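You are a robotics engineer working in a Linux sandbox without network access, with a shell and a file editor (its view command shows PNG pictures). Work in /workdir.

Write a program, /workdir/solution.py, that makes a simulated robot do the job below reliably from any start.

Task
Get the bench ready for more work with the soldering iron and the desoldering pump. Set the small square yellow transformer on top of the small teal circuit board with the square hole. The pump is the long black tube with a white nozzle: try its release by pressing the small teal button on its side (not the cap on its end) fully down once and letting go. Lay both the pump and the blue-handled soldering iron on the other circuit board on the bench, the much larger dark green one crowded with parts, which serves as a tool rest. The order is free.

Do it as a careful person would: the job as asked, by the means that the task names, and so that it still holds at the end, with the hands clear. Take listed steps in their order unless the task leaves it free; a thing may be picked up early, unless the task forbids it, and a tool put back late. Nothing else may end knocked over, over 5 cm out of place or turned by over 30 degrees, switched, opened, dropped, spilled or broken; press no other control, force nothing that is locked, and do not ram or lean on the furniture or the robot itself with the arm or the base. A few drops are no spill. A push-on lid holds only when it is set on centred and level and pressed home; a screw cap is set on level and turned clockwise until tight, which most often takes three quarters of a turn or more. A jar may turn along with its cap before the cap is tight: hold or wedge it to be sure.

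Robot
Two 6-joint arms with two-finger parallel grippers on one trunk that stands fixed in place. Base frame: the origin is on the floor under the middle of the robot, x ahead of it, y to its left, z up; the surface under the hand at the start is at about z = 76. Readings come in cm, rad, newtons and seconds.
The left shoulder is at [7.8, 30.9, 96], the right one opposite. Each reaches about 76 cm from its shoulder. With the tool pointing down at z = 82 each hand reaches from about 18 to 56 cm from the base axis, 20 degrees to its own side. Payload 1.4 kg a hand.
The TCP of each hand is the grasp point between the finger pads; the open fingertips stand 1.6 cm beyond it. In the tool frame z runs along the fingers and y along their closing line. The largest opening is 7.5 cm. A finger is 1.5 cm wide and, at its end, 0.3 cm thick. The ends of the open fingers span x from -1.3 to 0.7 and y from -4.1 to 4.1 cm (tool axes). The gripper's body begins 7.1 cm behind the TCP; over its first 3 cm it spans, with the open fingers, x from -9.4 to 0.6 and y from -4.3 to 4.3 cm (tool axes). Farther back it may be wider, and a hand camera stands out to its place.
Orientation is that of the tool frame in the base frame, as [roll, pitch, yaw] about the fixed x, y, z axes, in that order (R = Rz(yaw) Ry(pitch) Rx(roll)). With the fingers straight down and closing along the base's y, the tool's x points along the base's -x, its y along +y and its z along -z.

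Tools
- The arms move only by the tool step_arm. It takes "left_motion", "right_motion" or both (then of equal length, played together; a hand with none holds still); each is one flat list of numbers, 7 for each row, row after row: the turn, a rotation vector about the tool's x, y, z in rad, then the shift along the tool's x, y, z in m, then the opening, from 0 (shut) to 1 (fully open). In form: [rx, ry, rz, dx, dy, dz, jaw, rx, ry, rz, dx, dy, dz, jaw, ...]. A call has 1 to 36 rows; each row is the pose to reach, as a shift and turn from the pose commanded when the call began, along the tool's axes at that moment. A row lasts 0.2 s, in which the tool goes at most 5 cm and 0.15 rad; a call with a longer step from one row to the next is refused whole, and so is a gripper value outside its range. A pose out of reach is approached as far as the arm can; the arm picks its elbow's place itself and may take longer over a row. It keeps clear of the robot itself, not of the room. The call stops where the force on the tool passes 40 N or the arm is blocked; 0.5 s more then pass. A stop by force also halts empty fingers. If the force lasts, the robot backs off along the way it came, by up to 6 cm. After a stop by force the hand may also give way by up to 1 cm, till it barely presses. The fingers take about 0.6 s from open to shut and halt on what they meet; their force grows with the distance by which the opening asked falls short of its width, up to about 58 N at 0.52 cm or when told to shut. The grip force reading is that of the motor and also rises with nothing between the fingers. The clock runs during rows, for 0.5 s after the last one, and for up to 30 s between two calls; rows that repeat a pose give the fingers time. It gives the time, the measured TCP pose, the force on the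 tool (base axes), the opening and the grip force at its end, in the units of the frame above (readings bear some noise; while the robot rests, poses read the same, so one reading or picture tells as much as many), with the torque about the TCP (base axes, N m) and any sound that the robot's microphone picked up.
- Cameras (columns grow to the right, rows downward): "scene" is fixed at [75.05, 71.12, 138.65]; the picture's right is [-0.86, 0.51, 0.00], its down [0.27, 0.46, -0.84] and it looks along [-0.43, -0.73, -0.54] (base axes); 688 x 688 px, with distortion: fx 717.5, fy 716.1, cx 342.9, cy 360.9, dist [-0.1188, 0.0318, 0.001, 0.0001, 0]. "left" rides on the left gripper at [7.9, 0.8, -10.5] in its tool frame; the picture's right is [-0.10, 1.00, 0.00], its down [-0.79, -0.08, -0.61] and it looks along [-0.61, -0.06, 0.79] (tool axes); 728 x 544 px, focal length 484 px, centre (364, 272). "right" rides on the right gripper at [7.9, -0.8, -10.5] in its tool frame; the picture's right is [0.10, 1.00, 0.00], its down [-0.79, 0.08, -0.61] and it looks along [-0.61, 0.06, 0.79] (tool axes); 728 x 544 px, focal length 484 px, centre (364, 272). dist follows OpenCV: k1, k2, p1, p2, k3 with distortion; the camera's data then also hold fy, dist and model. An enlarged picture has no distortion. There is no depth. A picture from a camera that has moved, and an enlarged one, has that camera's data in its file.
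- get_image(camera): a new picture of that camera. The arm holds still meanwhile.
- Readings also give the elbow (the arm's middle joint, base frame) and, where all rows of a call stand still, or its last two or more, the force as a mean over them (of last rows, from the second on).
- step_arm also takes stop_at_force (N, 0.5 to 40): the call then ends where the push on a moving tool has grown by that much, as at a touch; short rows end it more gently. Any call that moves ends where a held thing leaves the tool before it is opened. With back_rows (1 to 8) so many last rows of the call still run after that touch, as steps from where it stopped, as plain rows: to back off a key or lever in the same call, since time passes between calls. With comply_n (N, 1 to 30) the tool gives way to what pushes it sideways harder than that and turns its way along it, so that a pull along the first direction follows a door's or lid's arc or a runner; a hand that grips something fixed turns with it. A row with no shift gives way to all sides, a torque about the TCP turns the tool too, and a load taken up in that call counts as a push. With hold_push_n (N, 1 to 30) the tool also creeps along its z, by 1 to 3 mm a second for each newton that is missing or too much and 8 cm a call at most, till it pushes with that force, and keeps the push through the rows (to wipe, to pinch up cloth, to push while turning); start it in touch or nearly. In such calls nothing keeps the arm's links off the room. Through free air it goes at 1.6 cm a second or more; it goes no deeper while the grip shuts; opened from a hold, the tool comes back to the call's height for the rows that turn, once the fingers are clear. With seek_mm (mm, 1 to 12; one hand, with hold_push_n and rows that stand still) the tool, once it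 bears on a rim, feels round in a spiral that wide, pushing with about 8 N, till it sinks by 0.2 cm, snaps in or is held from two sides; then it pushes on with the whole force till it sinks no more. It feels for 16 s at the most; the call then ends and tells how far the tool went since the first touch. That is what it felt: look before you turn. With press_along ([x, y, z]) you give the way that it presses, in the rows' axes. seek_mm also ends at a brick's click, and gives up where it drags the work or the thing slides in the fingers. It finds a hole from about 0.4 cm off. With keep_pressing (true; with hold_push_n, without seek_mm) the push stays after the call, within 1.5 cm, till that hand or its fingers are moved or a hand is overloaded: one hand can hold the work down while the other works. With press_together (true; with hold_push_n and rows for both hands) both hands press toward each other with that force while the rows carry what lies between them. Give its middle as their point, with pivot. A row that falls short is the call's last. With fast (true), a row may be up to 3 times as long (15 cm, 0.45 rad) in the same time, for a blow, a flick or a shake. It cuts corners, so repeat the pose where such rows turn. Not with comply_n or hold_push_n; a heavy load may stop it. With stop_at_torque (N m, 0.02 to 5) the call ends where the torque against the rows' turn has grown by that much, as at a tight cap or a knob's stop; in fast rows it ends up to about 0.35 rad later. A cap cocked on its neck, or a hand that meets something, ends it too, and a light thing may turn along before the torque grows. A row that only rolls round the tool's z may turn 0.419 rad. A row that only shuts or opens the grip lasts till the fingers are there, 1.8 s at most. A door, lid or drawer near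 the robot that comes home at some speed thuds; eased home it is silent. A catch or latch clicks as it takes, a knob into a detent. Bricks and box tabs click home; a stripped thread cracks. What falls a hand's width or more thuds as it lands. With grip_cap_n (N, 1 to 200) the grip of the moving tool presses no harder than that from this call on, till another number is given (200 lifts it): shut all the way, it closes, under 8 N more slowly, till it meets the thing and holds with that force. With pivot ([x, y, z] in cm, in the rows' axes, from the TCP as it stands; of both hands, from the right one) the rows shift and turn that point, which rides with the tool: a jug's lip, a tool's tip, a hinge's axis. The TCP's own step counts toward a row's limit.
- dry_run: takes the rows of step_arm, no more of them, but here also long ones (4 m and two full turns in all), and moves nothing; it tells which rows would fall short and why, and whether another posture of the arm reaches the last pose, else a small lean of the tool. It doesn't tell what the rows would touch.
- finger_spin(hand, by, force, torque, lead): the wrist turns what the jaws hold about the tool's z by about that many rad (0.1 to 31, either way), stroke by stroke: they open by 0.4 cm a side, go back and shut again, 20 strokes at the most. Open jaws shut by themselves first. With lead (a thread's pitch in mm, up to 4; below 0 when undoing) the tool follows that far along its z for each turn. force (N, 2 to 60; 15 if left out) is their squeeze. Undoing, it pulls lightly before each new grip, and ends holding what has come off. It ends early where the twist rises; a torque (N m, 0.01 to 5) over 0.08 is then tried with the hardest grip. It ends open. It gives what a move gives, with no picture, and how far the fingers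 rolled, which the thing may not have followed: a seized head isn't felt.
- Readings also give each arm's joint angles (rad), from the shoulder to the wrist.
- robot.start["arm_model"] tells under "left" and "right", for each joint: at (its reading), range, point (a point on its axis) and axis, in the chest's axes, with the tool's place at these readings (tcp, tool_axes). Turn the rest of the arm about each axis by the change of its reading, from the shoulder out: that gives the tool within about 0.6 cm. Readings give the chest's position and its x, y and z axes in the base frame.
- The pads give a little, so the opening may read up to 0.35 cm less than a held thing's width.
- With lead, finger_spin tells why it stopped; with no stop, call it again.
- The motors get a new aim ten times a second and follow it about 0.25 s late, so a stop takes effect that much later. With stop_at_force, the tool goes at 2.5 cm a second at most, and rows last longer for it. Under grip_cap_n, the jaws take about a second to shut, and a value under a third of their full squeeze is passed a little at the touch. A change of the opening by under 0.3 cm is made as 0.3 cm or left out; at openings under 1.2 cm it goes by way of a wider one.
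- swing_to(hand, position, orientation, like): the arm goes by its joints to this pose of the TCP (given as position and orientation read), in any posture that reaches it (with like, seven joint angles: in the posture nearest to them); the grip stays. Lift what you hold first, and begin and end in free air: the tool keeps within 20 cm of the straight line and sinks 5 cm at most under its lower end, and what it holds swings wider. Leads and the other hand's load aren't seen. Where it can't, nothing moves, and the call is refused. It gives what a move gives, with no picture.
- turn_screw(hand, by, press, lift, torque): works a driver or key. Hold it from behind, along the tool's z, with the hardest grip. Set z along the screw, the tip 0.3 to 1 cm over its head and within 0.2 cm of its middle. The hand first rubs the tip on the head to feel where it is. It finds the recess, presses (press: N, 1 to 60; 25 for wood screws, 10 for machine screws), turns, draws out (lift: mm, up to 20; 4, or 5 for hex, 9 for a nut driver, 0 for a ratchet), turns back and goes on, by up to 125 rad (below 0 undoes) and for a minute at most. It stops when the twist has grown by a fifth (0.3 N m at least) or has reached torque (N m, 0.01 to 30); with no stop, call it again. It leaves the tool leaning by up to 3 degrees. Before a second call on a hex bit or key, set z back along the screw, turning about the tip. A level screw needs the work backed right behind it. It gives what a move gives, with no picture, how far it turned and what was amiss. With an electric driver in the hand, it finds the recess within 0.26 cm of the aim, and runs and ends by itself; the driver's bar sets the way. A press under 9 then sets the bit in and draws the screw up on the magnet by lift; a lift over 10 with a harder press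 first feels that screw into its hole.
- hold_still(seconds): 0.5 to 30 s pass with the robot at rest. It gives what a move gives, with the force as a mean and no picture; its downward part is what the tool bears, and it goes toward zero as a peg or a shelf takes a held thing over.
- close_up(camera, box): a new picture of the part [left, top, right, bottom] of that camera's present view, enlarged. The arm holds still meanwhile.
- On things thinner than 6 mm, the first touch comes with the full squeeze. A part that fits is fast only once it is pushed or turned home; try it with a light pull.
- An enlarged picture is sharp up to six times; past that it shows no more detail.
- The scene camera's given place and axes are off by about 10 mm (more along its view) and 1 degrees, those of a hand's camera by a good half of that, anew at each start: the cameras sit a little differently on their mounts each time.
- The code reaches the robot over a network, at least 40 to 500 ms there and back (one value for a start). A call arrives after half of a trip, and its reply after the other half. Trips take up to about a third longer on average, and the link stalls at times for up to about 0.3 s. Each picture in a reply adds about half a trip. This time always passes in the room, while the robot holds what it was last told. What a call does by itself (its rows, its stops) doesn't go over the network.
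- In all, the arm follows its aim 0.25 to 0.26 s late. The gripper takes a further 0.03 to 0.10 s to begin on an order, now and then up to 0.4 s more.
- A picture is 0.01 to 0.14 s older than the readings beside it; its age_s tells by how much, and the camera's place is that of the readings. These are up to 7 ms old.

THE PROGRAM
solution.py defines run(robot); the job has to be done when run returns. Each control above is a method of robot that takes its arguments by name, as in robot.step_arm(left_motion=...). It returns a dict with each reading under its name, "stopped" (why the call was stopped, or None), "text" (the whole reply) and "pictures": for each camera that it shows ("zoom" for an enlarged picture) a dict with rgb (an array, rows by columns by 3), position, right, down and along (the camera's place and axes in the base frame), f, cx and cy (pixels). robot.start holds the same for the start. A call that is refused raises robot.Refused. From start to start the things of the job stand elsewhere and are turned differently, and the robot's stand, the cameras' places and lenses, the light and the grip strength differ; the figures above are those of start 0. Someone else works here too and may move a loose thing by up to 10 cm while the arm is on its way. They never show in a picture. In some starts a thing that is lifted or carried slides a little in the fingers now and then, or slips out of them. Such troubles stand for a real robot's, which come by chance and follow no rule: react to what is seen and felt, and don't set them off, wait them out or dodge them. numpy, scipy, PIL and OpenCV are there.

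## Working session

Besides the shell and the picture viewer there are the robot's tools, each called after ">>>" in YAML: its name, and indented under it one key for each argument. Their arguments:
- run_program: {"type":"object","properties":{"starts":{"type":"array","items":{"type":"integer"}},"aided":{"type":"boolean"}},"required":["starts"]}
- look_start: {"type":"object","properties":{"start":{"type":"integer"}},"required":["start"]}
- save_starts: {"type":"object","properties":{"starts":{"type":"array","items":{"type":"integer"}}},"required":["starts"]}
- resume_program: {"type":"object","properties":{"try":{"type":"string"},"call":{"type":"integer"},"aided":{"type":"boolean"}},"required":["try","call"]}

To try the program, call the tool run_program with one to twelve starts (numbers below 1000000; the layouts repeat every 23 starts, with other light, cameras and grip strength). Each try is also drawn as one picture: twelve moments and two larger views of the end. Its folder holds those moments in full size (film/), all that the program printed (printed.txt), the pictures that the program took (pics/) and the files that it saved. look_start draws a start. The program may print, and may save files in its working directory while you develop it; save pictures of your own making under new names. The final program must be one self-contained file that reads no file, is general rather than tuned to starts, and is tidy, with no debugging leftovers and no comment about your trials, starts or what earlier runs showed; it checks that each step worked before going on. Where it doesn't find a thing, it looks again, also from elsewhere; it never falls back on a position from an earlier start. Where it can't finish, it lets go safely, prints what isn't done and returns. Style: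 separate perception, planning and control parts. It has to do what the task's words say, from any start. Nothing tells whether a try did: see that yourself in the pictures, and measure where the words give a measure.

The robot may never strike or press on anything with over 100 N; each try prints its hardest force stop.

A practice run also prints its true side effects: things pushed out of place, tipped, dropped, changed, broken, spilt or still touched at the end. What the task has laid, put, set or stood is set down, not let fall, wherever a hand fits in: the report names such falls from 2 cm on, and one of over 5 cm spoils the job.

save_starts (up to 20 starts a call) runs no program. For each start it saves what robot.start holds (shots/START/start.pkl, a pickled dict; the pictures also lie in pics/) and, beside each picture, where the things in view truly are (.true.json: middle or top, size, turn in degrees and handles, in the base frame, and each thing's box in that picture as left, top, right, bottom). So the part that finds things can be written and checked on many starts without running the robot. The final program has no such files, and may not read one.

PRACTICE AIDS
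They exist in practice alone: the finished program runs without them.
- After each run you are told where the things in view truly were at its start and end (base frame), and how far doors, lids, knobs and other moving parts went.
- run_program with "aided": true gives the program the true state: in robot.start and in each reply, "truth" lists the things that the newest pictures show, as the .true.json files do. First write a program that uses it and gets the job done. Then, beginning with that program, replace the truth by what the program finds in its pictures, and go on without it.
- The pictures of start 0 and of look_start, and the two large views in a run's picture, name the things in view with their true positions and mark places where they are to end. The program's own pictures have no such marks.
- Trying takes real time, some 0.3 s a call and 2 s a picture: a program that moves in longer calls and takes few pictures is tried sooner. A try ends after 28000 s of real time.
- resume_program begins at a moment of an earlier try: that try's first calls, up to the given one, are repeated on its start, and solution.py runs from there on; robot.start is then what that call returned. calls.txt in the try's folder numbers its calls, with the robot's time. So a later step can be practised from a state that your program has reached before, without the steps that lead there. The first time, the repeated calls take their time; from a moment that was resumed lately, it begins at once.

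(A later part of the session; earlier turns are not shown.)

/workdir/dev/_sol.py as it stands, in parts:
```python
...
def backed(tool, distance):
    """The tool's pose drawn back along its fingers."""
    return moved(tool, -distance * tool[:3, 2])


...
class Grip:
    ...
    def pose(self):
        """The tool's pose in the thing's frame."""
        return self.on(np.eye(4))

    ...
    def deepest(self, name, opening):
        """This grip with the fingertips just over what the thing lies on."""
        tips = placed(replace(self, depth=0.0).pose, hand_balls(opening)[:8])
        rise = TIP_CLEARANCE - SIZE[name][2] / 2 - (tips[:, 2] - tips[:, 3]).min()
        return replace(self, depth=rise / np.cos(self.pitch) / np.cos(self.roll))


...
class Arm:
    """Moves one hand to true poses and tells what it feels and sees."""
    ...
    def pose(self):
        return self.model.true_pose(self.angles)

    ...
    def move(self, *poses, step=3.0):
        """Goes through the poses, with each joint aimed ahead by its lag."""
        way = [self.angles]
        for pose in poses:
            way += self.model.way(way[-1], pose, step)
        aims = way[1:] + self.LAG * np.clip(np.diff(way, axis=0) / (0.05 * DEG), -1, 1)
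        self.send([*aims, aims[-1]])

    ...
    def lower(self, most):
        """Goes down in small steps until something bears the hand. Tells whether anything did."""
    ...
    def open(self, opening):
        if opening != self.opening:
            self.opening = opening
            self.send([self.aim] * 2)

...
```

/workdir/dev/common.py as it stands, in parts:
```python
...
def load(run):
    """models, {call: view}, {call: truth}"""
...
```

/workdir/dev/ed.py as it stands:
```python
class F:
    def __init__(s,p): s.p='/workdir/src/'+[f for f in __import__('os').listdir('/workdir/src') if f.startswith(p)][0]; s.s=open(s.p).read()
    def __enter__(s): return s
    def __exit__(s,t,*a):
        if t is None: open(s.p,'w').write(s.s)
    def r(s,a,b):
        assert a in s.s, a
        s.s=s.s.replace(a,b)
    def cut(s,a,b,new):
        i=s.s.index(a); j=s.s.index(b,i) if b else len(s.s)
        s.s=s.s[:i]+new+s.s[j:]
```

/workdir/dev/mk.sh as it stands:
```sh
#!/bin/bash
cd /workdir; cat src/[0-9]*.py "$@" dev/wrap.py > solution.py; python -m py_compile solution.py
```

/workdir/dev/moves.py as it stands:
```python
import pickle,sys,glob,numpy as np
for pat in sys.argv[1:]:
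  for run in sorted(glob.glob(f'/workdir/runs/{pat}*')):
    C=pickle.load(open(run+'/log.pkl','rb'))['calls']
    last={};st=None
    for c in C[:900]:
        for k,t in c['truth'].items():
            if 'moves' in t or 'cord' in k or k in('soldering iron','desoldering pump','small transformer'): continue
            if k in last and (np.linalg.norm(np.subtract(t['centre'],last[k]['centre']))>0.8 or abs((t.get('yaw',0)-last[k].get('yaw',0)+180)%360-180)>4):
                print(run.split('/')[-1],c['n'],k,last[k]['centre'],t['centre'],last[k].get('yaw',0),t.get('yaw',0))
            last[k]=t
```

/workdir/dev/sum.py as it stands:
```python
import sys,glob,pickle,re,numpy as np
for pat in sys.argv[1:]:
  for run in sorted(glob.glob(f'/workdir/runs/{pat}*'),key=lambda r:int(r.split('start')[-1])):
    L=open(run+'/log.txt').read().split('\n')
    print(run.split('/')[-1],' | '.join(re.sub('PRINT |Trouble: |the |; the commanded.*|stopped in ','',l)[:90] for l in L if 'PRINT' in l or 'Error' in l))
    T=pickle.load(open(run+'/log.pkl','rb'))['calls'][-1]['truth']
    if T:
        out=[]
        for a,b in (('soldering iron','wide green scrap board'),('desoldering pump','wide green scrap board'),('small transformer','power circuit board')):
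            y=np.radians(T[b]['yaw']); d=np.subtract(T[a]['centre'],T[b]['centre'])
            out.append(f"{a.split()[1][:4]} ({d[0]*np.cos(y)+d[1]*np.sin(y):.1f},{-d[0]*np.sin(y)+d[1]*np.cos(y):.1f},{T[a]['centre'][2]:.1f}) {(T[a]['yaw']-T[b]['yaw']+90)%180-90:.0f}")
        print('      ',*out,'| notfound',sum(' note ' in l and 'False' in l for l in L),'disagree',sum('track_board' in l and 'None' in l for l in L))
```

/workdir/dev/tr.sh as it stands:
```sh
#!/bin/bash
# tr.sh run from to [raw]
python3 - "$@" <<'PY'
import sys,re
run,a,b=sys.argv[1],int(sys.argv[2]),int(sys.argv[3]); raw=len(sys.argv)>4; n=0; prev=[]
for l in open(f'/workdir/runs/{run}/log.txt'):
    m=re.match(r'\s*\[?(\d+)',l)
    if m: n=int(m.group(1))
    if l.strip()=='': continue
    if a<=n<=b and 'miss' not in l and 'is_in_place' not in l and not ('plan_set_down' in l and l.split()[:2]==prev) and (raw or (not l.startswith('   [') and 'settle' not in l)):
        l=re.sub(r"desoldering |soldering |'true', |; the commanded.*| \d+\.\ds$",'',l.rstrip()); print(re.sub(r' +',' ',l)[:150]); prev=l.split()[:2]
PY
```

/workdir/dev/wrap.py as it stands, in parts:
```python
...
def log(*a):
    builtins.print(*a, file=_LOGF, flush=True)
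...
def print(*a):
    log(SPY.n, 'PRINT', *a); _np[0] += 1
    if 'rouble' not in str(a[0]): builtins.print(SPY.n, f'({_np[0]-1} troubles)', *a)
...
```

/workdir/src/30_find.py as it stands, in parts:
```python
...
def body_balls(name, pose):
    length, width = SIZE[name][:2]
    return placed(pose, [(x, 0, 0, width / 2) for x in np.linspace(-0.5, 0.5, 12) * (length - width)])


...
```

```bash
cd /workdir/dev; sed -i 's/return placed(pose, \[(x, 0, 0, width \/ 2) for x in np.linspace(-0.5, 0.5, 12) \* (length - width)\])/return placed(pose, np.array([(x, 0, 0, width \/ 2) for x in np.linspace(-0.5, 0.5, 12) * (length - width)]))/' ../src/30_find.py; for k in p t; do ./py reg.py $k '010*' '011*' '012*' 2>&1| tail -22 | cut -c1-120; done; cat >> wrap.py <<'E'
_st = Arm.settle
def _settle(self, pose, tol):
    try: _st(self, pose, tol)
    finally: log('   [ settled', self.pose[:3,3]-pose[:3,3])
Arm.settle = _settle
_lw = Arm.lower
def _lower(self, most):
    a = self.pose; r = _lw(self, most); log(SPY.n, 'lowered', self.pose[:3,3]-a[:3,3], r); return r
Arm.lower = _lower
E
./mk.sh
```

```text
010_start1 253 note3 vis3 sc0.43 [ 1.12  1.34 -1.45  2.  ] z78.6
010_start1 448 note3 vis3 sc0.54 [ 2.35 -5.24 -1.2   6.1 ] z78.6
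010_start1 554 note3 vis3 sc0.67 [ 0.86  1.53 -1.23  0.55] z78.6
010_start10 103 note3 vis1 sc0.27 [ 0.17  0.81  0.08 -0.01] z77.1
010_start11 195 trac1 vis1 sc0.2 [-1.28 -0.55  0.17 -0.  ] z77.1 body True
010_start4 175 trac1 vis1 sc-0.09 None z78.2 body True
011_start7 288 trac1 vis1 sc-2.0 None z77.1 body False
012_start13 107 trac1 vis1 sc0.31 [-0.12 -1.58  1.07  0.34] z77.1 body True
012_start13 110 trac1 vis1 sc0.3 [-0.1  -1.66  1.07 -0.02] z77.1 body True
012_start13 156 note3 vis2 sc0.3 [ 0.04 -1.55  0.1  -2.07] z77.1
012_start13 162 note3 vis0 sc0.19 [-34.52   4.41   0.1  100.37] z77.1
012_start13 252 trac1 vis1 sc0.24 [ 0.27 -1.71  0.1  -2.  ] z77.1 body True
301 good; score,|dz|,|dyaw| mean [0.75 0.14 1.05] pct10/90 0.46 [0.28 2.05]
010_start0 294 trac1 vis1 sc0.0 None z76.6 body False
010_start1 342 note3 vis3 sc0.71 [ 0.14  1.5   0.29 88.54] z78.3
010_start5 284 note18 vis3 sc0.0 None z5.2
010_start5 326 note18 vis4 sc0.0 None z5.2
010_start7 522 note18 vis1 sc0.0 None z0.6
010_start7 564 note18 vis1 sc0.0 None z0.6
011_start21 219 note3 vis3 sc0.61 [ 0.24 -0.18  0.32 89.23] z78.3
011_start5 286 note3 vis3 sc0.7 [ -1.4   -0.26   0.42 -89.52] z78.3
011_start5 324 note3 vis3 sc0.67 [ -1.4   -0.27   0.42 -89.97] z78.3
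162 good; score,|dz|,|dyaw| mean [0.72 0.2  0.93] pct10/90 0.611 [0.33 1.77]
```

>>> run_program:
  starts: [15,17,18,19,20,22,8,12]
  aided: true

```text
start 15: the program ran to its end; ended at 534 s after 271 calls; force stops 0; side effects: none; picture: runs/013_start15/film.png
truly, at the start (base frame, cm): small transformer middle [38.1, 14.3, 76.6], turned 163.0 degrees; power circuit board middle [32.9, -5.9, 76.9], turned -60.0 degrees; pump release button middle [49.5, 14.3, 78.1], slid to -0.0 (shut 0.0, open 0.2); desoldering pump middle [49.3, 11.3, 77.1], turned -104.0 degrees; wide green scrap board middle [36.7, -29.1, 76.8], turned -91.0 degrees; soldering iron middle [54.8, -5.9, 77.1], turned 6.0 degrees; iron temperature wheel middle [48.8, -6.7, 77.7], turned to 25.0 degrees (shut -125.0, open 125.0); pump plunger middle [51.2, 18.8, 77.1], slid to -0.0 (shut 0.0, open 4.0); soldering iron cord middle [62.2, 3.0, 76.8]; white solvent dish middle [64.0, -34.0, 77.7], turned -90.0 degrees
truly, at the end (base frame, cm): small transformer middle [32.5, -7.4, 78.3], turned 121.0 degrees; power circuit board middle [32.9, -5.9, 76.9], turned -60.0 degrees; pump release button middle [34.6, -25.5, 77.6], slid to -0.0 (shut 0.0, open 0.2); desoldering pump middle [33.6, -28.4, 78.1], turned -93.0 degrees; wide green scrap board middle [36.7, -29.1, 76.8], turned -91.0 degrees; soldering iron middle [39.1, -28.9, 78.2], turned -89.0 degrees; pump plunger middle [34.0, -20.7, 78.8], slid to -0.0 (shut 0.0, open 4.0); iron temperature wheel middle [38.7, -22.9, 78.3], turned to 25.0 degrees (shut -125.0, open 125.0); white solvent dish middle [64.0, -34.0, 77.7], turned -90.0 degrees
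truly, parts that move: pump release button slides from 0 (shut) to 2 (open) mm: -0 at the start, -0 to 2 on the way, -0 at the end; iron temperature wheel turns from -125 (shut) to 125 (open) degrees: 25 at the start, 25 to 25 on the way, 25 at the end; pump plunger slides from 0 (shut) to 40 (open) mm: -0 at the start, -0 to -0 on the way, -0 at the end; nipper handle turns from 0 (shut) to 30 (open) degrees: 29.8 at the start, 29.8 to 29.8 on the way, 29.8 at the end; bench outlet switch turns from -12 (shut) to 12 (open) degrees: -12 at the start, -12 to -12 on the way, -12 at the end
271 (0 troubles) The job is done.

start 17: the program ran to its end; ended at 734 s after 347 calls; force stops 0; side effects: none; picture: runs/013_start17/film.png
truly, at the start (base frame, cm): small transformer middle [38.7, 13.9, 76.6], turned -109.0 degrees; power circuit board middle [32.8, -5.1, 76.9], turned 135.0 degrees; pump release button middle [46.4, 10.6, 78.1], slid to -0.0 (shut 0.0, open 0.2); desoldering pump middle [47.2, 7.7, 77.1], turned -85.0 degrees; wide green scrap board middle [37.0, -30.3, 76.8], turned -71.0 degrees; soldering iron middle [63.8, -12.0, 77.1], turned -164.0 degrees; pump plunger middle [46.5, 15.4, 77.1], slid to -0.0 (shut 0.0, open 4.0); iron temperature wheel middle [69.7, -10.5, 77.6], turned to 25.0 degrees (shut -125.0, open 125.0)
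truly, at the end (base frame, cm): small transformer middle [33.0, -2.9, 78.4], turned -133.0 degrees; power circuit board middle [32.8, -5.1, 76.9], turned 135.0 degrees; pump release button middle [34.8, -33.6, 77.2], slid to -0.0 (shut 0.0, open 0.2); desoldering pump middle [33.5, -30.9, 78.1], turned 96.0 degrees; wide green scrap board middle [37.0, -30.3, 76.8], turned -71.0 degrees; soldering iron middle [39.6, -29.9, 78.4], turned -95.0 degrees; pump plunger middle [34.4, -38.6, 77.3], slid to -0.0 (shut 0.0, open 4.0); iron temperature wheel middle [40.4, -23.9, 79.0], turned to 25.0 degrees (shut -125.0, open 125.0); white solvent dish middle [64.0, -39.0, 77.7], turned -90.0 degrees; large screwdriver middle [76.0, 23.5, 77.1], turned -15.0 degrees
truly, parts that move: pump release button slides from 0 (shut) to 2 (open) mm: -0 at the start, -0 to 2 on the way, -0 at the end; pump plunger slides from 0 (shut) to 40 (open) mm: -0 at the start, -0 to -0 on the way, -0 at the end; iron temperature wheel turns from -125 (shut) to 125 (open) degrees: 25 at the start, 25 to 25 on the way, 25 at the end; nipper handle turns from 0 (shut) to 30 (open) degrees: 29.8 at the start, 29.8 to 29.8 on the way, 29.8 at the end; bench outlet switch turns from -12 (shut) to 12 (open) degrees: -12 at the start, -12 to -12 on the way, -12 at the end
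347 (1 troubles) The job is done.

start 18: the program ran to its end; ended at 738 s after 393 calls; force stops 0; side effects: none; picture: runs/013_start18/film.png
truly, at the start (base frame, cm): small transformer middle [36.8, 12.9, 76.6], turned 25.0 degrees; power circuit board middle [37.1, -7.1, 76.9], turned 128.0 degrees; pump release button middle [50.7, 11.0, 78.1], slid to -0.0 (shut 0.0, open 0.2); desoldering pump middle [52.5, 8.6, 77.1], turned -65.0 degrees; wide green scrap board middle [51.5, -31.5, 76.8], turned -78.0 degrees; soldering iron middle [61.9, -7.3, 77.3], turned 174.0 degrees; pump plunger middle [49.2, 15.6, 77.1], slid to -0.0 (shut 0.0, open 4.0)
truly, at the end (base frame, cm): small transformer middle [37.2, -4.9, 78.3], turned -126.0 degrees; power circuit board middle [37.1, -7.1, 76.9], turned 128.0 degrees; pump release button middle [50.9, -35.2, 78.0], slid to -0.0 (shut 0.0, open 0.2); desoldering pump middle [48.5, -33.2, 78.1], turned 119.0 degrees; wide green scrap board middle [51.5, -31.5, 76.8], turned -78.0 degrees; soldering iron middle [54.0, -30.8, 77.9], turned -62.0 degrees; iron temperature wheel middle [51.4, -25.3, 78.1], turned to 25.0 degrees (shut -125.0, open 125.0); pump plunger middle [52.2, -39.9, 77.1], slid to -0.0 (shut 0.0, open 4.0)
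truly, parts that move: pump release button slides from 0 (shut) to 2 (open) mm: -0 at the start, -0 to 2 on the way, -0 at the end; pump plunger slides from 0 (shut) to 40 (open) mm: -0 at the start, -0 to -0 on the way, -0 at the end; iron temperature wheel turns from -125 (shut) to 125 (open) degrees: 25 at the start, 25 to 25 on the way, 25 at the end; nipper handle turns from 0 (shut) to 30 (open) degrees: 29.8 at the start, 29.8 to 29.8 on the way, 29.8 at the end; bench outlet switch turns from -12 (shut) to 12 (open) degrees: -12 at the start, -12 to -12 on the way, -12 at the end
393 (0 troubles) The job is done.

start 19: the program ran to its end; ended at 711 s after 346 calls; force stops 0; side effects: none; picture: runs/013_start19/film.png
truly, at the start (base frame, cm): small transformer middle [29.3, 20.1, 76.6], turned 90.0 degrees; power circuit board middle [26.6, -1.1, 76.9], turned 171.0 degrees; pump release button middle [36.2, 13.8, 78.1], slid to -0.0 (shut 0.0, open 0.2); desoldering pump middle [36.9, 10.9, 77.1], turned -87.0 degrees; wide green scrap board middle [41.9, -29.5, 76.8], turned 72.0 degrees; soldering iron middle [42.7, 1.7, 77.1], turned 99.0 degrees; pump plunger middle [36.5, 18.6, 77.1], slid to -0.0 (shut 0.0, open 4.0); iron temperature wheel middle [43.4, -4.3, 77.6], turned to 25.0 degrees (shut -125.0, open 125.0); soldering iron cord middle [61.3, 2.4, 76.7]; large screwdriver middle [71.0, 28.5, 77.1], turned -15.0 degrees
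truly, at the end (base frame, cm): small transformer middle [25.7, 0.2, 78.3], turned 127.0 degrees; power circuit board middle [26.6, -1.1, 76.9], turned 171.0 degrees; pump release button middle [38.9, -26.3, 77.9], slid to -0.0 (shut 0.0, open 0.2); desoldering pump middle [39.3, -29.4, 78.0], turned -102.0 degrees; wide green scrap board middle [41.9, -29.5, 76.8], turned 72.0 degrees; soldering iron middle [44.5, -30.3, 78.2], turned -102.0 degrees; pump plunger middle [40.9, -21.9, 78.7], slid to -0.0 (shut 0.0, open 4.0); iron temperature wheel middle [46.2, -24.5, 78.5], turned to 25.0 degrees (shut -125.0, open 125.0); white solvent dish middle [59.0, -34.0, 77.7], turned -90.0 degrees; large screwdriver middle [71.0, 28.5, 77.1], turned -15.0 degrees
truly, parts that move: pump release button slides from 0 (shut) to 2 (open) mm: -0 at the start, -0 to 2 on the way, -0 at the end; pump plunger slides from 0 (shut) to 40 (open) mm: -0 at the start, -0 to -0 on the way, -0 at the end; iron temperature wheel turns from -125 (shut) to 125 (open) degrees: 25 at the start, 25 to 25 on the way, 25 at the end; nipper handle turns from 0 (shut) to 30 (open) degrees: 29.8 at the start, 29.8 to 29.8 on the way, 29.8 at the end; tweezer leaf turns from 0 (shut) to 3 (open) degrees: 3.2 at the start, 3.2 to 3.2 on the way, 3.2 at the end; bench outlet switch turns from -12 (shut) to 12 (open) degrees: -12 at the start, -12 to -12 on the way, -12 at the end
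346 (1 troubles) The job is done.

start 20: the program ran to its end; ended at 565 s after 315 calls; force stops 0; side effects: none; picture: runs/013_start20/film.png
truly, at the start (base frame, cm): small transformer middle [40.1, 27.0, 76.6], turned -155.0 degrees; power circuit board middle [32.1, 6.7, 76.9], turned -48.0 degrees; pump release button middle [51.0, 26.3, 78.1], slid to -0.0 (shut 0.0, open 0.2); desoldering pump middle [51.4, 23.4, 77.1], turned -93.0 degrees; wide green scrap board middle [45.6, -21.4, 76.8], turned -86.0 degrees; soldering iron middle [57.3, -0.5, 77.1], turned -179.0 degrees; pump plunger middle [51.8, 31.1, 77.1], slid to -0.0 (shut 0.0, open 4.0); large screwdriver middle [76.0, 33.5, 77.1], turned -15.0 degrees; iron temperature wheel middle [63.3, -0.6, 77.6], turned to 25.0 degrees (shut -125.0, open 125.0)
truly, at the end (base frame, cm): small transformer middle [31.8, 5.0, 78.3], turned 134.0 degrees; power circuit board middle [32.1, 6.7, 76.9], turned -48.0 degrees; pump release button middle [41.3, -19.1, 78.5], slid to -0.0 (shut 0.0, open 0.2); desoldering pump middle [42.4, -22.0, 78.0], turned -90.0 degrees; wide green scrap board middle [45.6, -21.4, 76.8], turned -87.0 degrees; soldering iron middle [48.0, -20.8, 78.3], turned -87.0 degrees; pump plunger middle [42.4, -14.3, 78.6], slid to -0.0 (shut 0.0, open 4.0); iron temperature wheel middle [47.7, -14.7, 78.5], turned to 25.0 degrees (shut -125.0, open 125.0); white solvent dish middle [64.0, -29.0, 77.7], turned -90.0 degrees
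truly, parts that move: pump release button slides from 0 (shut) to 2 (open) mm: -0 at the start, -0 to 2 on the way, -0 at the end; pump plunger slides from 0 (shut) to 40 (open) mm: -0 at the start, -0 to -0 on the way, -0 at the end; iron temperature wheel turns from -125 (shut) to 125 (open) degrees: 25 at the start, 25 to 25 on the way, 25 at the end; nipper handle turns from 0 (shut) to 30 (open) degrees: 29.8 at the start, 29.8 to 29.8 on the way, 29.8 at the end; bench outlet switch turns from -12 (shut) to 12 (open) degrees: -12 at the start, -12 to -12 on the way, -12 at the end
315 (0 troubles) The job is done.

start 22: the program ran to its end; ended at 665 s after 354 calls; force stops 0; side effects: none; picture: runs/013_start22/film.png
truly, at the start (base frame, cm): small transformer middle [33.6, 21.6, 76.6], turned 179.0 degrees; power circuit board middle [31.0, 11.7, 76.9], turned 77.0 degrees; pump release button middle [46.2, 17.1, 78.1], slid to -0.0 (shut 0.0, open 0.2); desoldering pump middle [45.5, 14.2, 77.1], turned -114.0 degrees; wide green scrap board middle [38.2, -21.8, 76.8], turned 19.0 degrees; soldering iron middle [54.9, -6.0, 77.3], turned 175.0 degrees; pump plunger middle [48.7, 21.2, 77.1], slid to -0.0 (shut 0.0, open 4.0); iron temperature wheel middle [60.9, -6.5, 78.1], turned to 25.0 degrees (shut -125.0, open 125.0); soldering iron cord middle [67.1, -0.6, 77.0]; white solvent dish middle [64.0, -34.0, 77.7], turned -90.0 degrees
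truly, at the end (base frame, cm): small transformer middle [32.5, 12.5, 78.3], turned 138.0 degrees; power circuit board middle [31.0, 11.7, 76.9], turned 77.0 degrees; pump release button middle [46.6, -22.6, 78.6], slid to -0.0 (shut 0.0, open 0.2); desoldering pump middle [44.5, -24.8, 78.0], turned -155.0 degrees; wide green scrap board middle [45.9, -26.9, 76.8], turned 19.0 degrees; soldering iron middle [45.1, -31.4, 78.1], turned -149.0 degrees; iron temperature wheel middle [50.4, -28.5, 78.6], turned to 25.0 degrees (shut -125.0, open 125.0); pump plunger middle [51.5, -21.6, 78.7], slid to -0.0 (shut 0.0, open 4.0); white solvent dish middle [64.0, -34.0, 77.7], turned -90.0 degrees; soldering iron cord middle [63.1, -17.0, 77.7]; large screwdriver middle [76.0, 28.5, 77.1], turned -15.0 degrees
truly, parts that move: pump release button slides from 0 (shut) to 2 (open) mm: -0 at the start, -0 to 2 on the way, -0 at the end; pump plunger slides from 0 (shut) to 40 (open) mm: -0 at the start, -0 to -0 on the way, -0 at the end; iron temperature wheel turns from -125 (shut) to 125 (open) degrees: 25 at the start, 25 to 25 on the way, 25 at the end; nipper handle turns from 0 (shut) to 30 (open) degrees: 29.8 at the start, 29.8 to 29.8 on the way, 29.8 at the end; bench outlet switch turns from -12 (shut) to 12 (open) degrees: -12 at the start, -12 to -12 on the way, -12 at the end
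354 (1 troubles) The job is done.

start 8: the program ran to its end; ended at 717 s after 400 calls; force stops 0; side effects: none; picture: runs/013_start8/film.png
truly, at the start (base frame, cm): small transformer middle [42.7, 9.0, 76.6], turned 80.0 degrees; power circuit board middle [34.7, -2.2, 76.9], turned -80.0 degrees; pump release button middle [53.0, 14.2, 78.1], slid to -0.0 (shut 0.0, open 0.2); desoldering pump middle [53.4, 11.3, 77.1], turned -93.0 degrees; wide green scrap board middle [43.5, -21.8, 76.8], turned 89.0 degrees; soldering iron middle [58.9, -4.0, 77.1], turned 176.0 degrees; pump plunger middle [53.8, 19.0, 77.1], slid to -0.0 (shut 0.0, open 4.0); large screwdriver middle [76.0, 28.5, 77.1], turned -15.0 degrees; iron temperature wheel middle [64.9, -4.2, 77.6], turned to 25.0 degrees (shut -125.0, open 125.0)
truly, at the end (base frame, cm): small transformer middle [33.8, -4.0, 78.3], turned 129.0 degrees; power circuit board middle [34.7, -2.2, 76.9], turned -81.0 degrees; pump release button middle [41.1, -18.0, 78.2], slid to -0.0 (shut 0.0, open 0.2); desoldering pump middle [40.7, -21.1, 78.0], turned -74.0 degrees; wide green scrap board middle [43.5, -22.1, 76.8], turned 90.0 degrees; soldering iron middle [46.1, -22.7, 78.2], turned -92.0 degrees; pump plunger middle [38.7, -13.7, 78.6], slid to -0.0 (shut 0.0, open 4.0); iron temperature wheel middle [46.2, -16.7, 78.4], turned to 25.0 degrees (shut -125.0, open 125.0); white solvent dish middle [64.0, -34.0, 77.7], turned -90.0 degrees
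truly, parts that move: pump release button slides from 0 (shut) to 2 (open) mm: -0 at the start, -0 to 2 on the way, -0 at the end; pump plunger slides from 0 (shut) to 40 (open) mm: -0 at the start, -0 to -0 on the way, -0 at the end; iron temperature wheel turns from -125 (shut) to 125 (open) degrees: 25 at the start, 25 to 25 on the way, 25 at the end; nipper handle turns from 0 (shut) to 30 (open) degrees: 29.8 at the start, 29.8 to 29.8 on the way, 29.8 at the end; bench outlet switch turns from -12 (shut) to 12 (open) degrees: -12 at the start, -12 to -12 on the way, -12 at the end; tweezer leaf turns from 0 (shut) to 3 (open) degrees: 3.2 at the start, 3.2 to 3.2 on the way, 3.2 at the end
400 (0 troubles) The job is done.

start 12: the program ran to its end; ended at 735 s after 344 calls; force stops 0; side effects: none; picture: runs/013_start12/film.png
truly, at the start (base frame, cm): small transformer middle [37.8, 18.9, 76.6], turned 24.0 degrees; power circuit board middle [39.3, 0.9, 76.9], turned -149.0 degrees; pump release button middle [52.7, 15.1, 78.1], slid to -0.0 (shut 0.0, open 0.2); desoldering pump middle [53.3, 12.2, 77.1], turned -90.0 degrees; wide green scrap board middle [46.0, -28.6, 76.8], turned -143.0 degrees; soldering iron middle [60.8, -6.1, 77.1], turned 168.0 degrees; pump plunger middle [53.3, 19.9, 77.1], slid to -0.0 (shut 0.0, open 4.0); iron temperature wheel middle [66.7, -7.6, 77.6], turned to 25.0 degrees (shut -125.0, open 125.0); large screwdriver middle [81.0, 28.5, 77.1], turned -15.0 degrees; soldering iron cord middle [77.3, 7.5, 76.7]
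truly, at the end (base frame, cm): small transformer middle [37.3, 1.6, 78.3], turned -45.0 degrees; power circuit board middle [39.3, 0.9, 76.9], turned -149.0 degrees; pump release button middle [46.8, -25.6, 78.3], slid to -0.0 (shut 0.0, open 0.2); desoldering pump middle [43.8, -26.3, 78.0], turned -145.0 degrees; wide green scrap board middle [46.0, -28.6, 76.8], turned -143.0 degrees; soldering iron middle [47.5, -30.7, 78.3], turned -142.0 degrees; pump plunger middle [50.1, -21.9, 78.6], slid to -0.0 (shut 0.0, open 4.0); iron temperature wheel middle [52.3, -27.0, 78.5], turned to 25.0 degrees (shut -125.0, open 125.0)
truly, parts that move: pump release button slides from 0 (shut) to 2 (open) mm: -0 at the start, -0 to 2 on the way, -0 at the end; pump plunger slides from 0 (shut) to 40 (open) mm: -0 at the start, -0 to -0 on the way, -0 at the end; iron temperature wheel turns from -125 (shut) to 125 (open) degrees: 25 at the start, 25 to 25 on the way, 25 at the end; nipper handle turns from 0 (shut) to 30 (open) degrees: 29.8 at the start, 29.8 to 29.8 on the way, 29.8 at the end; bench outlet switch turns from -12 (shut) to 12 (open) degrees: -12 at the start, -12 to -12 on the way, -12 at the end
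344 (0 troubles) The job is done.
```

```bash
cd /workdir/dev; rm -rf ../runs/013_*/pics; cp -r ../src src_one_v1; ./py sum.py 013; ./py moves.py 013; cat > pump.py <<'E'
"""one line per run: the pump's true rolls, plans and squeezes"""
import sys,glob,re
for pat in sys.argv[1:]:
  for run in sorted(glob.glob(f'/workdir/runs/{pat}*'),key=lambda r:int(r.split('start')[-1])):
    o=[]; cur=None
    for l in open(run+'/log.txt'):
        m=re.match(r'(\d+) note (\w+)',l)
        if m: cur=m.group(2)
        if m and cur=='desoldering':
            t=re.search(r', (-?\d+)\) [\d.]+s$',l); o.append(f"{m.group(1)}:r{re.search(r' r(-?\d+)',l).group(1)}/{t.group(1) if t else ''}")
        if 'plan_grasp' in l and cur=='desoldering': o.append(re.search(r'\[(.*)\]',l).group(1).replace('left ','L').replace('right ','R').replace(' ',''))
        if 'lowered' in l and cur=='desoldering': o.append('v'+re.findall(r'-?\d+\.\d*',l)[2])
        if 'SQUEEZE' in l: n=re.search(r"'now': ([-\d.]+)",l); o.append(f"SQ{l.split()[2]}({n.group(1) if n else ''})")
    print(run.split('/')[-1],*o)
E
./py pump.py 013
```

```text
013_start8 400 The job is done.
       iron (-0.6,-2.6,78.2) -2 pump (1.0,2.8,78.0) 16 tran (1.6,-1.2,78.3) 30 | notfound 0 disagree 0
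013_start12 344 The job is done.
       iron (0.1,2.6,78.3) 1 pump (0.4,-3.2,78.0) -2 tran (1.4,-1.6,78.3) -76 | notfound 0 disagree 0
013_start15 271 The job is done.
       iron (-0.2,2.4,78.2) 2 pump (-0.6,-3.1,78.1) -2 tran (1.1,-1.1,78.3) 1 | notfound 0 disagree 1
013_start17 198 right arm stopped: row 8 (right hand): held thing left tool | 347 The job is done.
       iron (0.5,2.6,78.4) -24 pump (-0.6,-3.5,78.1) -13 tran (1.4,-1.7,78.4) -88 | notfound 0 disagree 0
013_start18 393 The job is done.
       iron (-0.2,2.6,77.9) 16 pump (1.0,-3.3,78.1) 17 tran (1.7,-1.4,78.3) -74 | notfound 0 disagree 1
013_start19 249 left arm stopped: row 5 (left hand): held thing left tool | 346 The job is done.
       iron (0.0,-2.7,78.2) 6 pump (-0.7,2.5,78.0) 6 tran (1.1,-1.1,78.3) -44 | notfound 0 disagree 0
013_start20 315 The job is done.
       iron (-0.5,2.4,78.3) 0 pump (0.4,-3.2,78.0) -3 tran (1.1,-1.4,78.3) 2 | notfound 0 disagree 0
013_start22 167 left arm stopped: row 7 (left hand): held thing left tool | 354 The job is done.
       iron (-2.2,-4.0,78.1) 12 pump (-0.6,2.4,78.0) 6 tran (1.1,-1.3,78.3) 61 | notfound 0 disagree 1
013_start22 32 wide green scrap board [38.2, -21.8, 76.8] [45.8, -27.0, 76.8] 19.0 19.0
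013_start8 39:r31/29 45:r29/29 107:r29/29 3.34LG(1.0,180,-10,5) v-0.53 v-0.92 146:r1/-1 1.00RG(2.5,180,25,20) v-0.11 v-0.75 188:r-1/-1 0.44LG(1.0,0,5,20) v-0.23 v-0.71 231:r-68/-60 0.31LG(-2.9,0,0,10) v-0.1 SQ2.27(0.2) 264:r-124/-121 2.08LG(1.0,0,40,0) v-0.36 v-0.57 307:r-87/-94 382:r-89/-94
013_start12 39:r31/29 45:r31/29 108:r31/29 3.65LG(1.0,180,-15,5) v-0.14 v-0.66 148:r-3/-1 0.03RG(1.0,180,5,-20) v-0.01 v-0.84 186:r-63/-61 0.38RG(-2.9,180,10,-15) v-0.12 SQ2.33(0.2) 215:r-111/-121 0.00RG(1.0,180,0,0) v-0.08 v-1.11 253:r-80/-86 330:r-81/-86
013_start15 39:r32/30 45:r30/30 106:r-112/-121 1.76LG(-2.9,0,0,0) v-0.58 SQ2.22(0.2) 137:r-112/-119 1.56RG(2.5,180,30,-5) v-0.39 v-1.09 178:r-112/-129 253:r-112/-129
013_start17 39:r30/30 45:r33/30 108:r29/30 1.04LG(1.0,0,20,-15) v-0.13 v-0.78 149:r56/59 0.85LG(-2.9,0,20,-15) v-0.12 SQ2.24(0.2) 182:r111/121 0.34RG(1.0,180,15,0) v-0.76 217:r108/121 0.18RG(1.0,180,10,0) v-0.57 v-0.7 259:r112/119 334:r112/119
013_start18 39:r28/30 45:r29/30 147:r29/29 1.92LG(1.0,0,35,-15) v-0.01 v-0.81 188:r52/59 0.31LG(1.0,0,0,-20) v-0.14 v-0.72 229:r105/119 0.36LG(-2.9,0,0,10) v-0.12 SQ2.3(0.2) 261:r103/119 2.55RG(1.0,180,10,-15) 0.42LG(1.0,0,10,0) v-0.36 v-0.12 300:r67/75 375:r94/75
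013_start19 39:r31/29 45:r30/29 109:r29/29 0.34LG(1.0,0,0,-20) v-0.13 v-0.56 149:r77/89 1.37LG(-2.9,0,0,-5) v0.04 SQ2.3(0.2) 182:r106/121 0.47RG(1.0,180,20,0) v-0.17 v-0.78 222:r83/109 332:r75/109
013_start20 39:r31/29 45:r29/29 108:r29/29 1.70LG(1.0,180,0,10) v-0.18 v-0.85 148:r56/59 1.05RG(-2.9,180,30,15) v-0.56 SQ2.34(0.2) 183:r56/59 0.25RG(1.0,180,15,0) v-0.3 v-1.2 224:r65/76 301:r64/76
013_start22 39:r30/30 45:r30/30 150:r30/30 0.85LG(1.0,180,0,15) v-0.19 186:r114/121 0.60LG(-2.9,180,0,-10) v-0.1 SQ2.29(0.2) 220:r76/89 0.69RG(1.0,180,25,0) v0.02 v-0.63 263:r61/73 340:r65/73
```

```bash
cd /workdir/dev; ./tr.sh 013_start8 107 132 raw | cut -c1-110; cat > /tmp/a.py <<'E'
import pickle,sys,numpy as np
for run,a,b in (('013_start8',110,146),('013_start12',110,148),('012_start10',60,96)):
    C=pickle.load(open(f'/workdir/runs/{run}/log.pkl','rb'))['calls']; last=None; o=[]
    for c in C:
        if a<=c['n']<=b:
            T=c['truth']; z=-np.array(T['pump release button']['axis']); y=np.radians(T['desoldering pump']['yaw'])
            r=round(np.degrees(np.arctan2(z[0]*np.sin(y)-z[1]*np.cos(y),z[2]))); k=(r,T['desoldering pump']['centre'][2])
            if k!=last: o.append(f"{c['n']}:{k}"); last=k
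    print(run,*o)
E
./py /tmp/a.py
```

```text
 [107] picture left
107 note pump True (52.80,11.26,77.21|y-93 e1 r29) [0.97] ([53.4, 11.3, 77.1], -93.0, 29)
107 plan_grasp [3.34 left G(1.0,180,-10,5)] 
 [108] t222 l rows14 jaw7.5 [53.28 10.45 87.3 ] F [-3.4 0.9 -1.2] w 7.5 0.0
 [109] t224 l rows5 jaw7.5 [53.35 10.07 84.31] F [ 0.7 -0.4 0.8] w 7.5 0.1
 [110] picture left
110 track_thing pump (52.92,11.29,77.21|y-91 e1 r27) [0.76] ([53.4, 11.3, 77.1], -93.0, 29)
 [111] t225 l rows2 jaw4.2 [53.34 10.08 84.3 ] F [2.4 0.2 0.5] w 4.2 0.0
 [112] t228 l rows11 jaw4.2 [53.38 9.57 78.58] F [-2.4 0.4 0.4] w 4.2 0.0
112 settle None [0.76] 
 [ settled [-0.06 0.01 0.07]
 [113] picture left
113 track_thing pump None [0.07] ([53.4, 11.3, 77.1], -93.0, 29)
 [114] t229 l rows2 jaw2.9 [53.39 9.55 78.5 ] F [0.3 0.5 1.1] w 2.9 0.0
114 settle None [0.07] 
 [ settled [-0.05 0.02 0.09]
 [115] t230 l rows2 jaw2.9 [53.36 9.62 78.2 ] F [-0.5 -0.4 1.9] w 2.9 0.0
 [116] t231 l rows2 jaw2.9 [53.48 9.56 78.02] F [-6. 1.6 3. ] w 2.9 0.0
 [117] t232 l rows2 jaw2.9 [53.51 9.61 78. ] F [-6.3 2.2 2.7] w 2.89 0.1
117 lower False (53.05,9.94,77.77|y-91 e10 r175) [0.07] 
117 lowered [ 0.12 -0.03 -0.53] False
 [118] t234 l rows6 jaw0.0 {'grip_cap_n': 40} [53.67 9.58 78.01] F [-3.4 1.5 2.7] w 2.04 36.9
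 [119] t236 l rows7 jaw0.0 [53.25 9.67 82.8 ] F [-1.7 0.4 -1.4] w 2.04 36.2
119 plan_set_down [0.71 (47.98,4.12,78.32|y-123 e9 r-160)] 
 [120] t239 l rows9 jaw0.0 [48.32 3.75 82.76] F [ 5. -1.5 -1.4] w 2.04 36.3
 [121] t240 l rows6 jaw0.0 [48.34 3.75 79.35] F [ 0. -0.1 1.9] w 2.04 36.3
 [122] t241 l rows2 jaw0.0 [48.15 3.92 78.95] F [ 0.7 -0.9 1.2] w 2.04 37.1
 [123] t242 l rows2 jaw0.0 [48.24 3.8 78.67] F [-2.4 0.8 1.4] w 2.04 36.8
 [124] t243 l rows2 jaw0.0 [48.24 3.85 78.41] F [-2.8 0.7 2. ] w 2.04 37.1
 [125] t244 l rows2 jaw0.0 [48.36 3.73 78.43] F [-2.4 4.8 11.2] w 2.04 36.5
 [126] t245 l rows2 jaw0.0 [48.45 3.76 78.35] F [-7.4 2.6 4.9] w 2.04 37.0
 [127] t246 l rows1 jaw0.0 [48.49 3.78 78.48] F [ 1.2 -0.1 -0.3] w 2.04 36.8
127 lower True (47.83,4.35,78.18|y-123 e10 r-160) [0.07] 
127 lowered [ 0.1 0.02 -0.92] True
 [128] t247 l rows2 jaw2.9 [48.72 3.63 78.7 ] F [ 1.2 -0.4 0.2] w 2.94 0.1
 [129] t249 l rows5 jaw2.9 [48.27 4.13 79.48] F [ 4.3 -2.6 -1.6] w 2.94 0.3
 [130] t250 l rows2 jaw4.5 [48.25 4.09 79.43] F [-0.8 0.6 -0.3] w 4.54 0.1
 [131] t252 l rows5 jaw4.5 [47.41 5.34 82.41] F [ 3.3 -1.4 -1.1] w 4.54 0.2
 [132] t256 l rows17 jaw4.5 [26.68 34.28 95.99] F [3.3 0.1 1.4] w 4.54 0.2
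013_start8 110:(29, 77.1) 118:(26, 77.1) 119:(26, 81.8) 120:(50, 81.6) 121:(50, 78.3) 122:(50, 77.9) 123:(50, 77.6) 124:(50, 77.4) 128:(7, 77.1) 129:(0, 77.1) 130:(-1, 77.1)
013_start12 110:(29, 77.1) 124:(29, 81.3) 125:(54, 81.8) 126:(54, 78.2) 127:(53, 77.4) 132:(1, 77.1) 133:(-1, 77.1)
012_start10 60:(43, 77.1) 71:(46, 77.1) 72:(45, 80.3) 73:(66, 80.6) 74:(66, 77.5) 75:(66, 77.1) 76:(65, 77.2) 77:(66, 77.1) 79:(30, 77.1) 80:(29, 77.1)
```

```bash
cd /workdir/dev; cat > /tmp/e.py <<'E'
from ed import F
with F('60') as f:
    f.r('''            arm.lower(0.8)
        return grip
''','''            self.feel_depth(arm, handling, grip)
        return grip

    @staticmethod
    def feel_depth(arm, handling, grip):
        """Touches the bench with the fingertips, then leaves them the room that they need where they let go."""
        arm.lower(0.8)
        room = grip.depth - replace(grip, roll=handling.last_twist).deepest(handling.name, handling.width).depth
        if room > 0.15:
            arm.move(backed(arm.pose, room))
''')
    f.r('(2.19, 2.36)','(2.16, 2.40)')
E
./py /tmp/e.py; ./mk.sh
```

```text
(no output)
```

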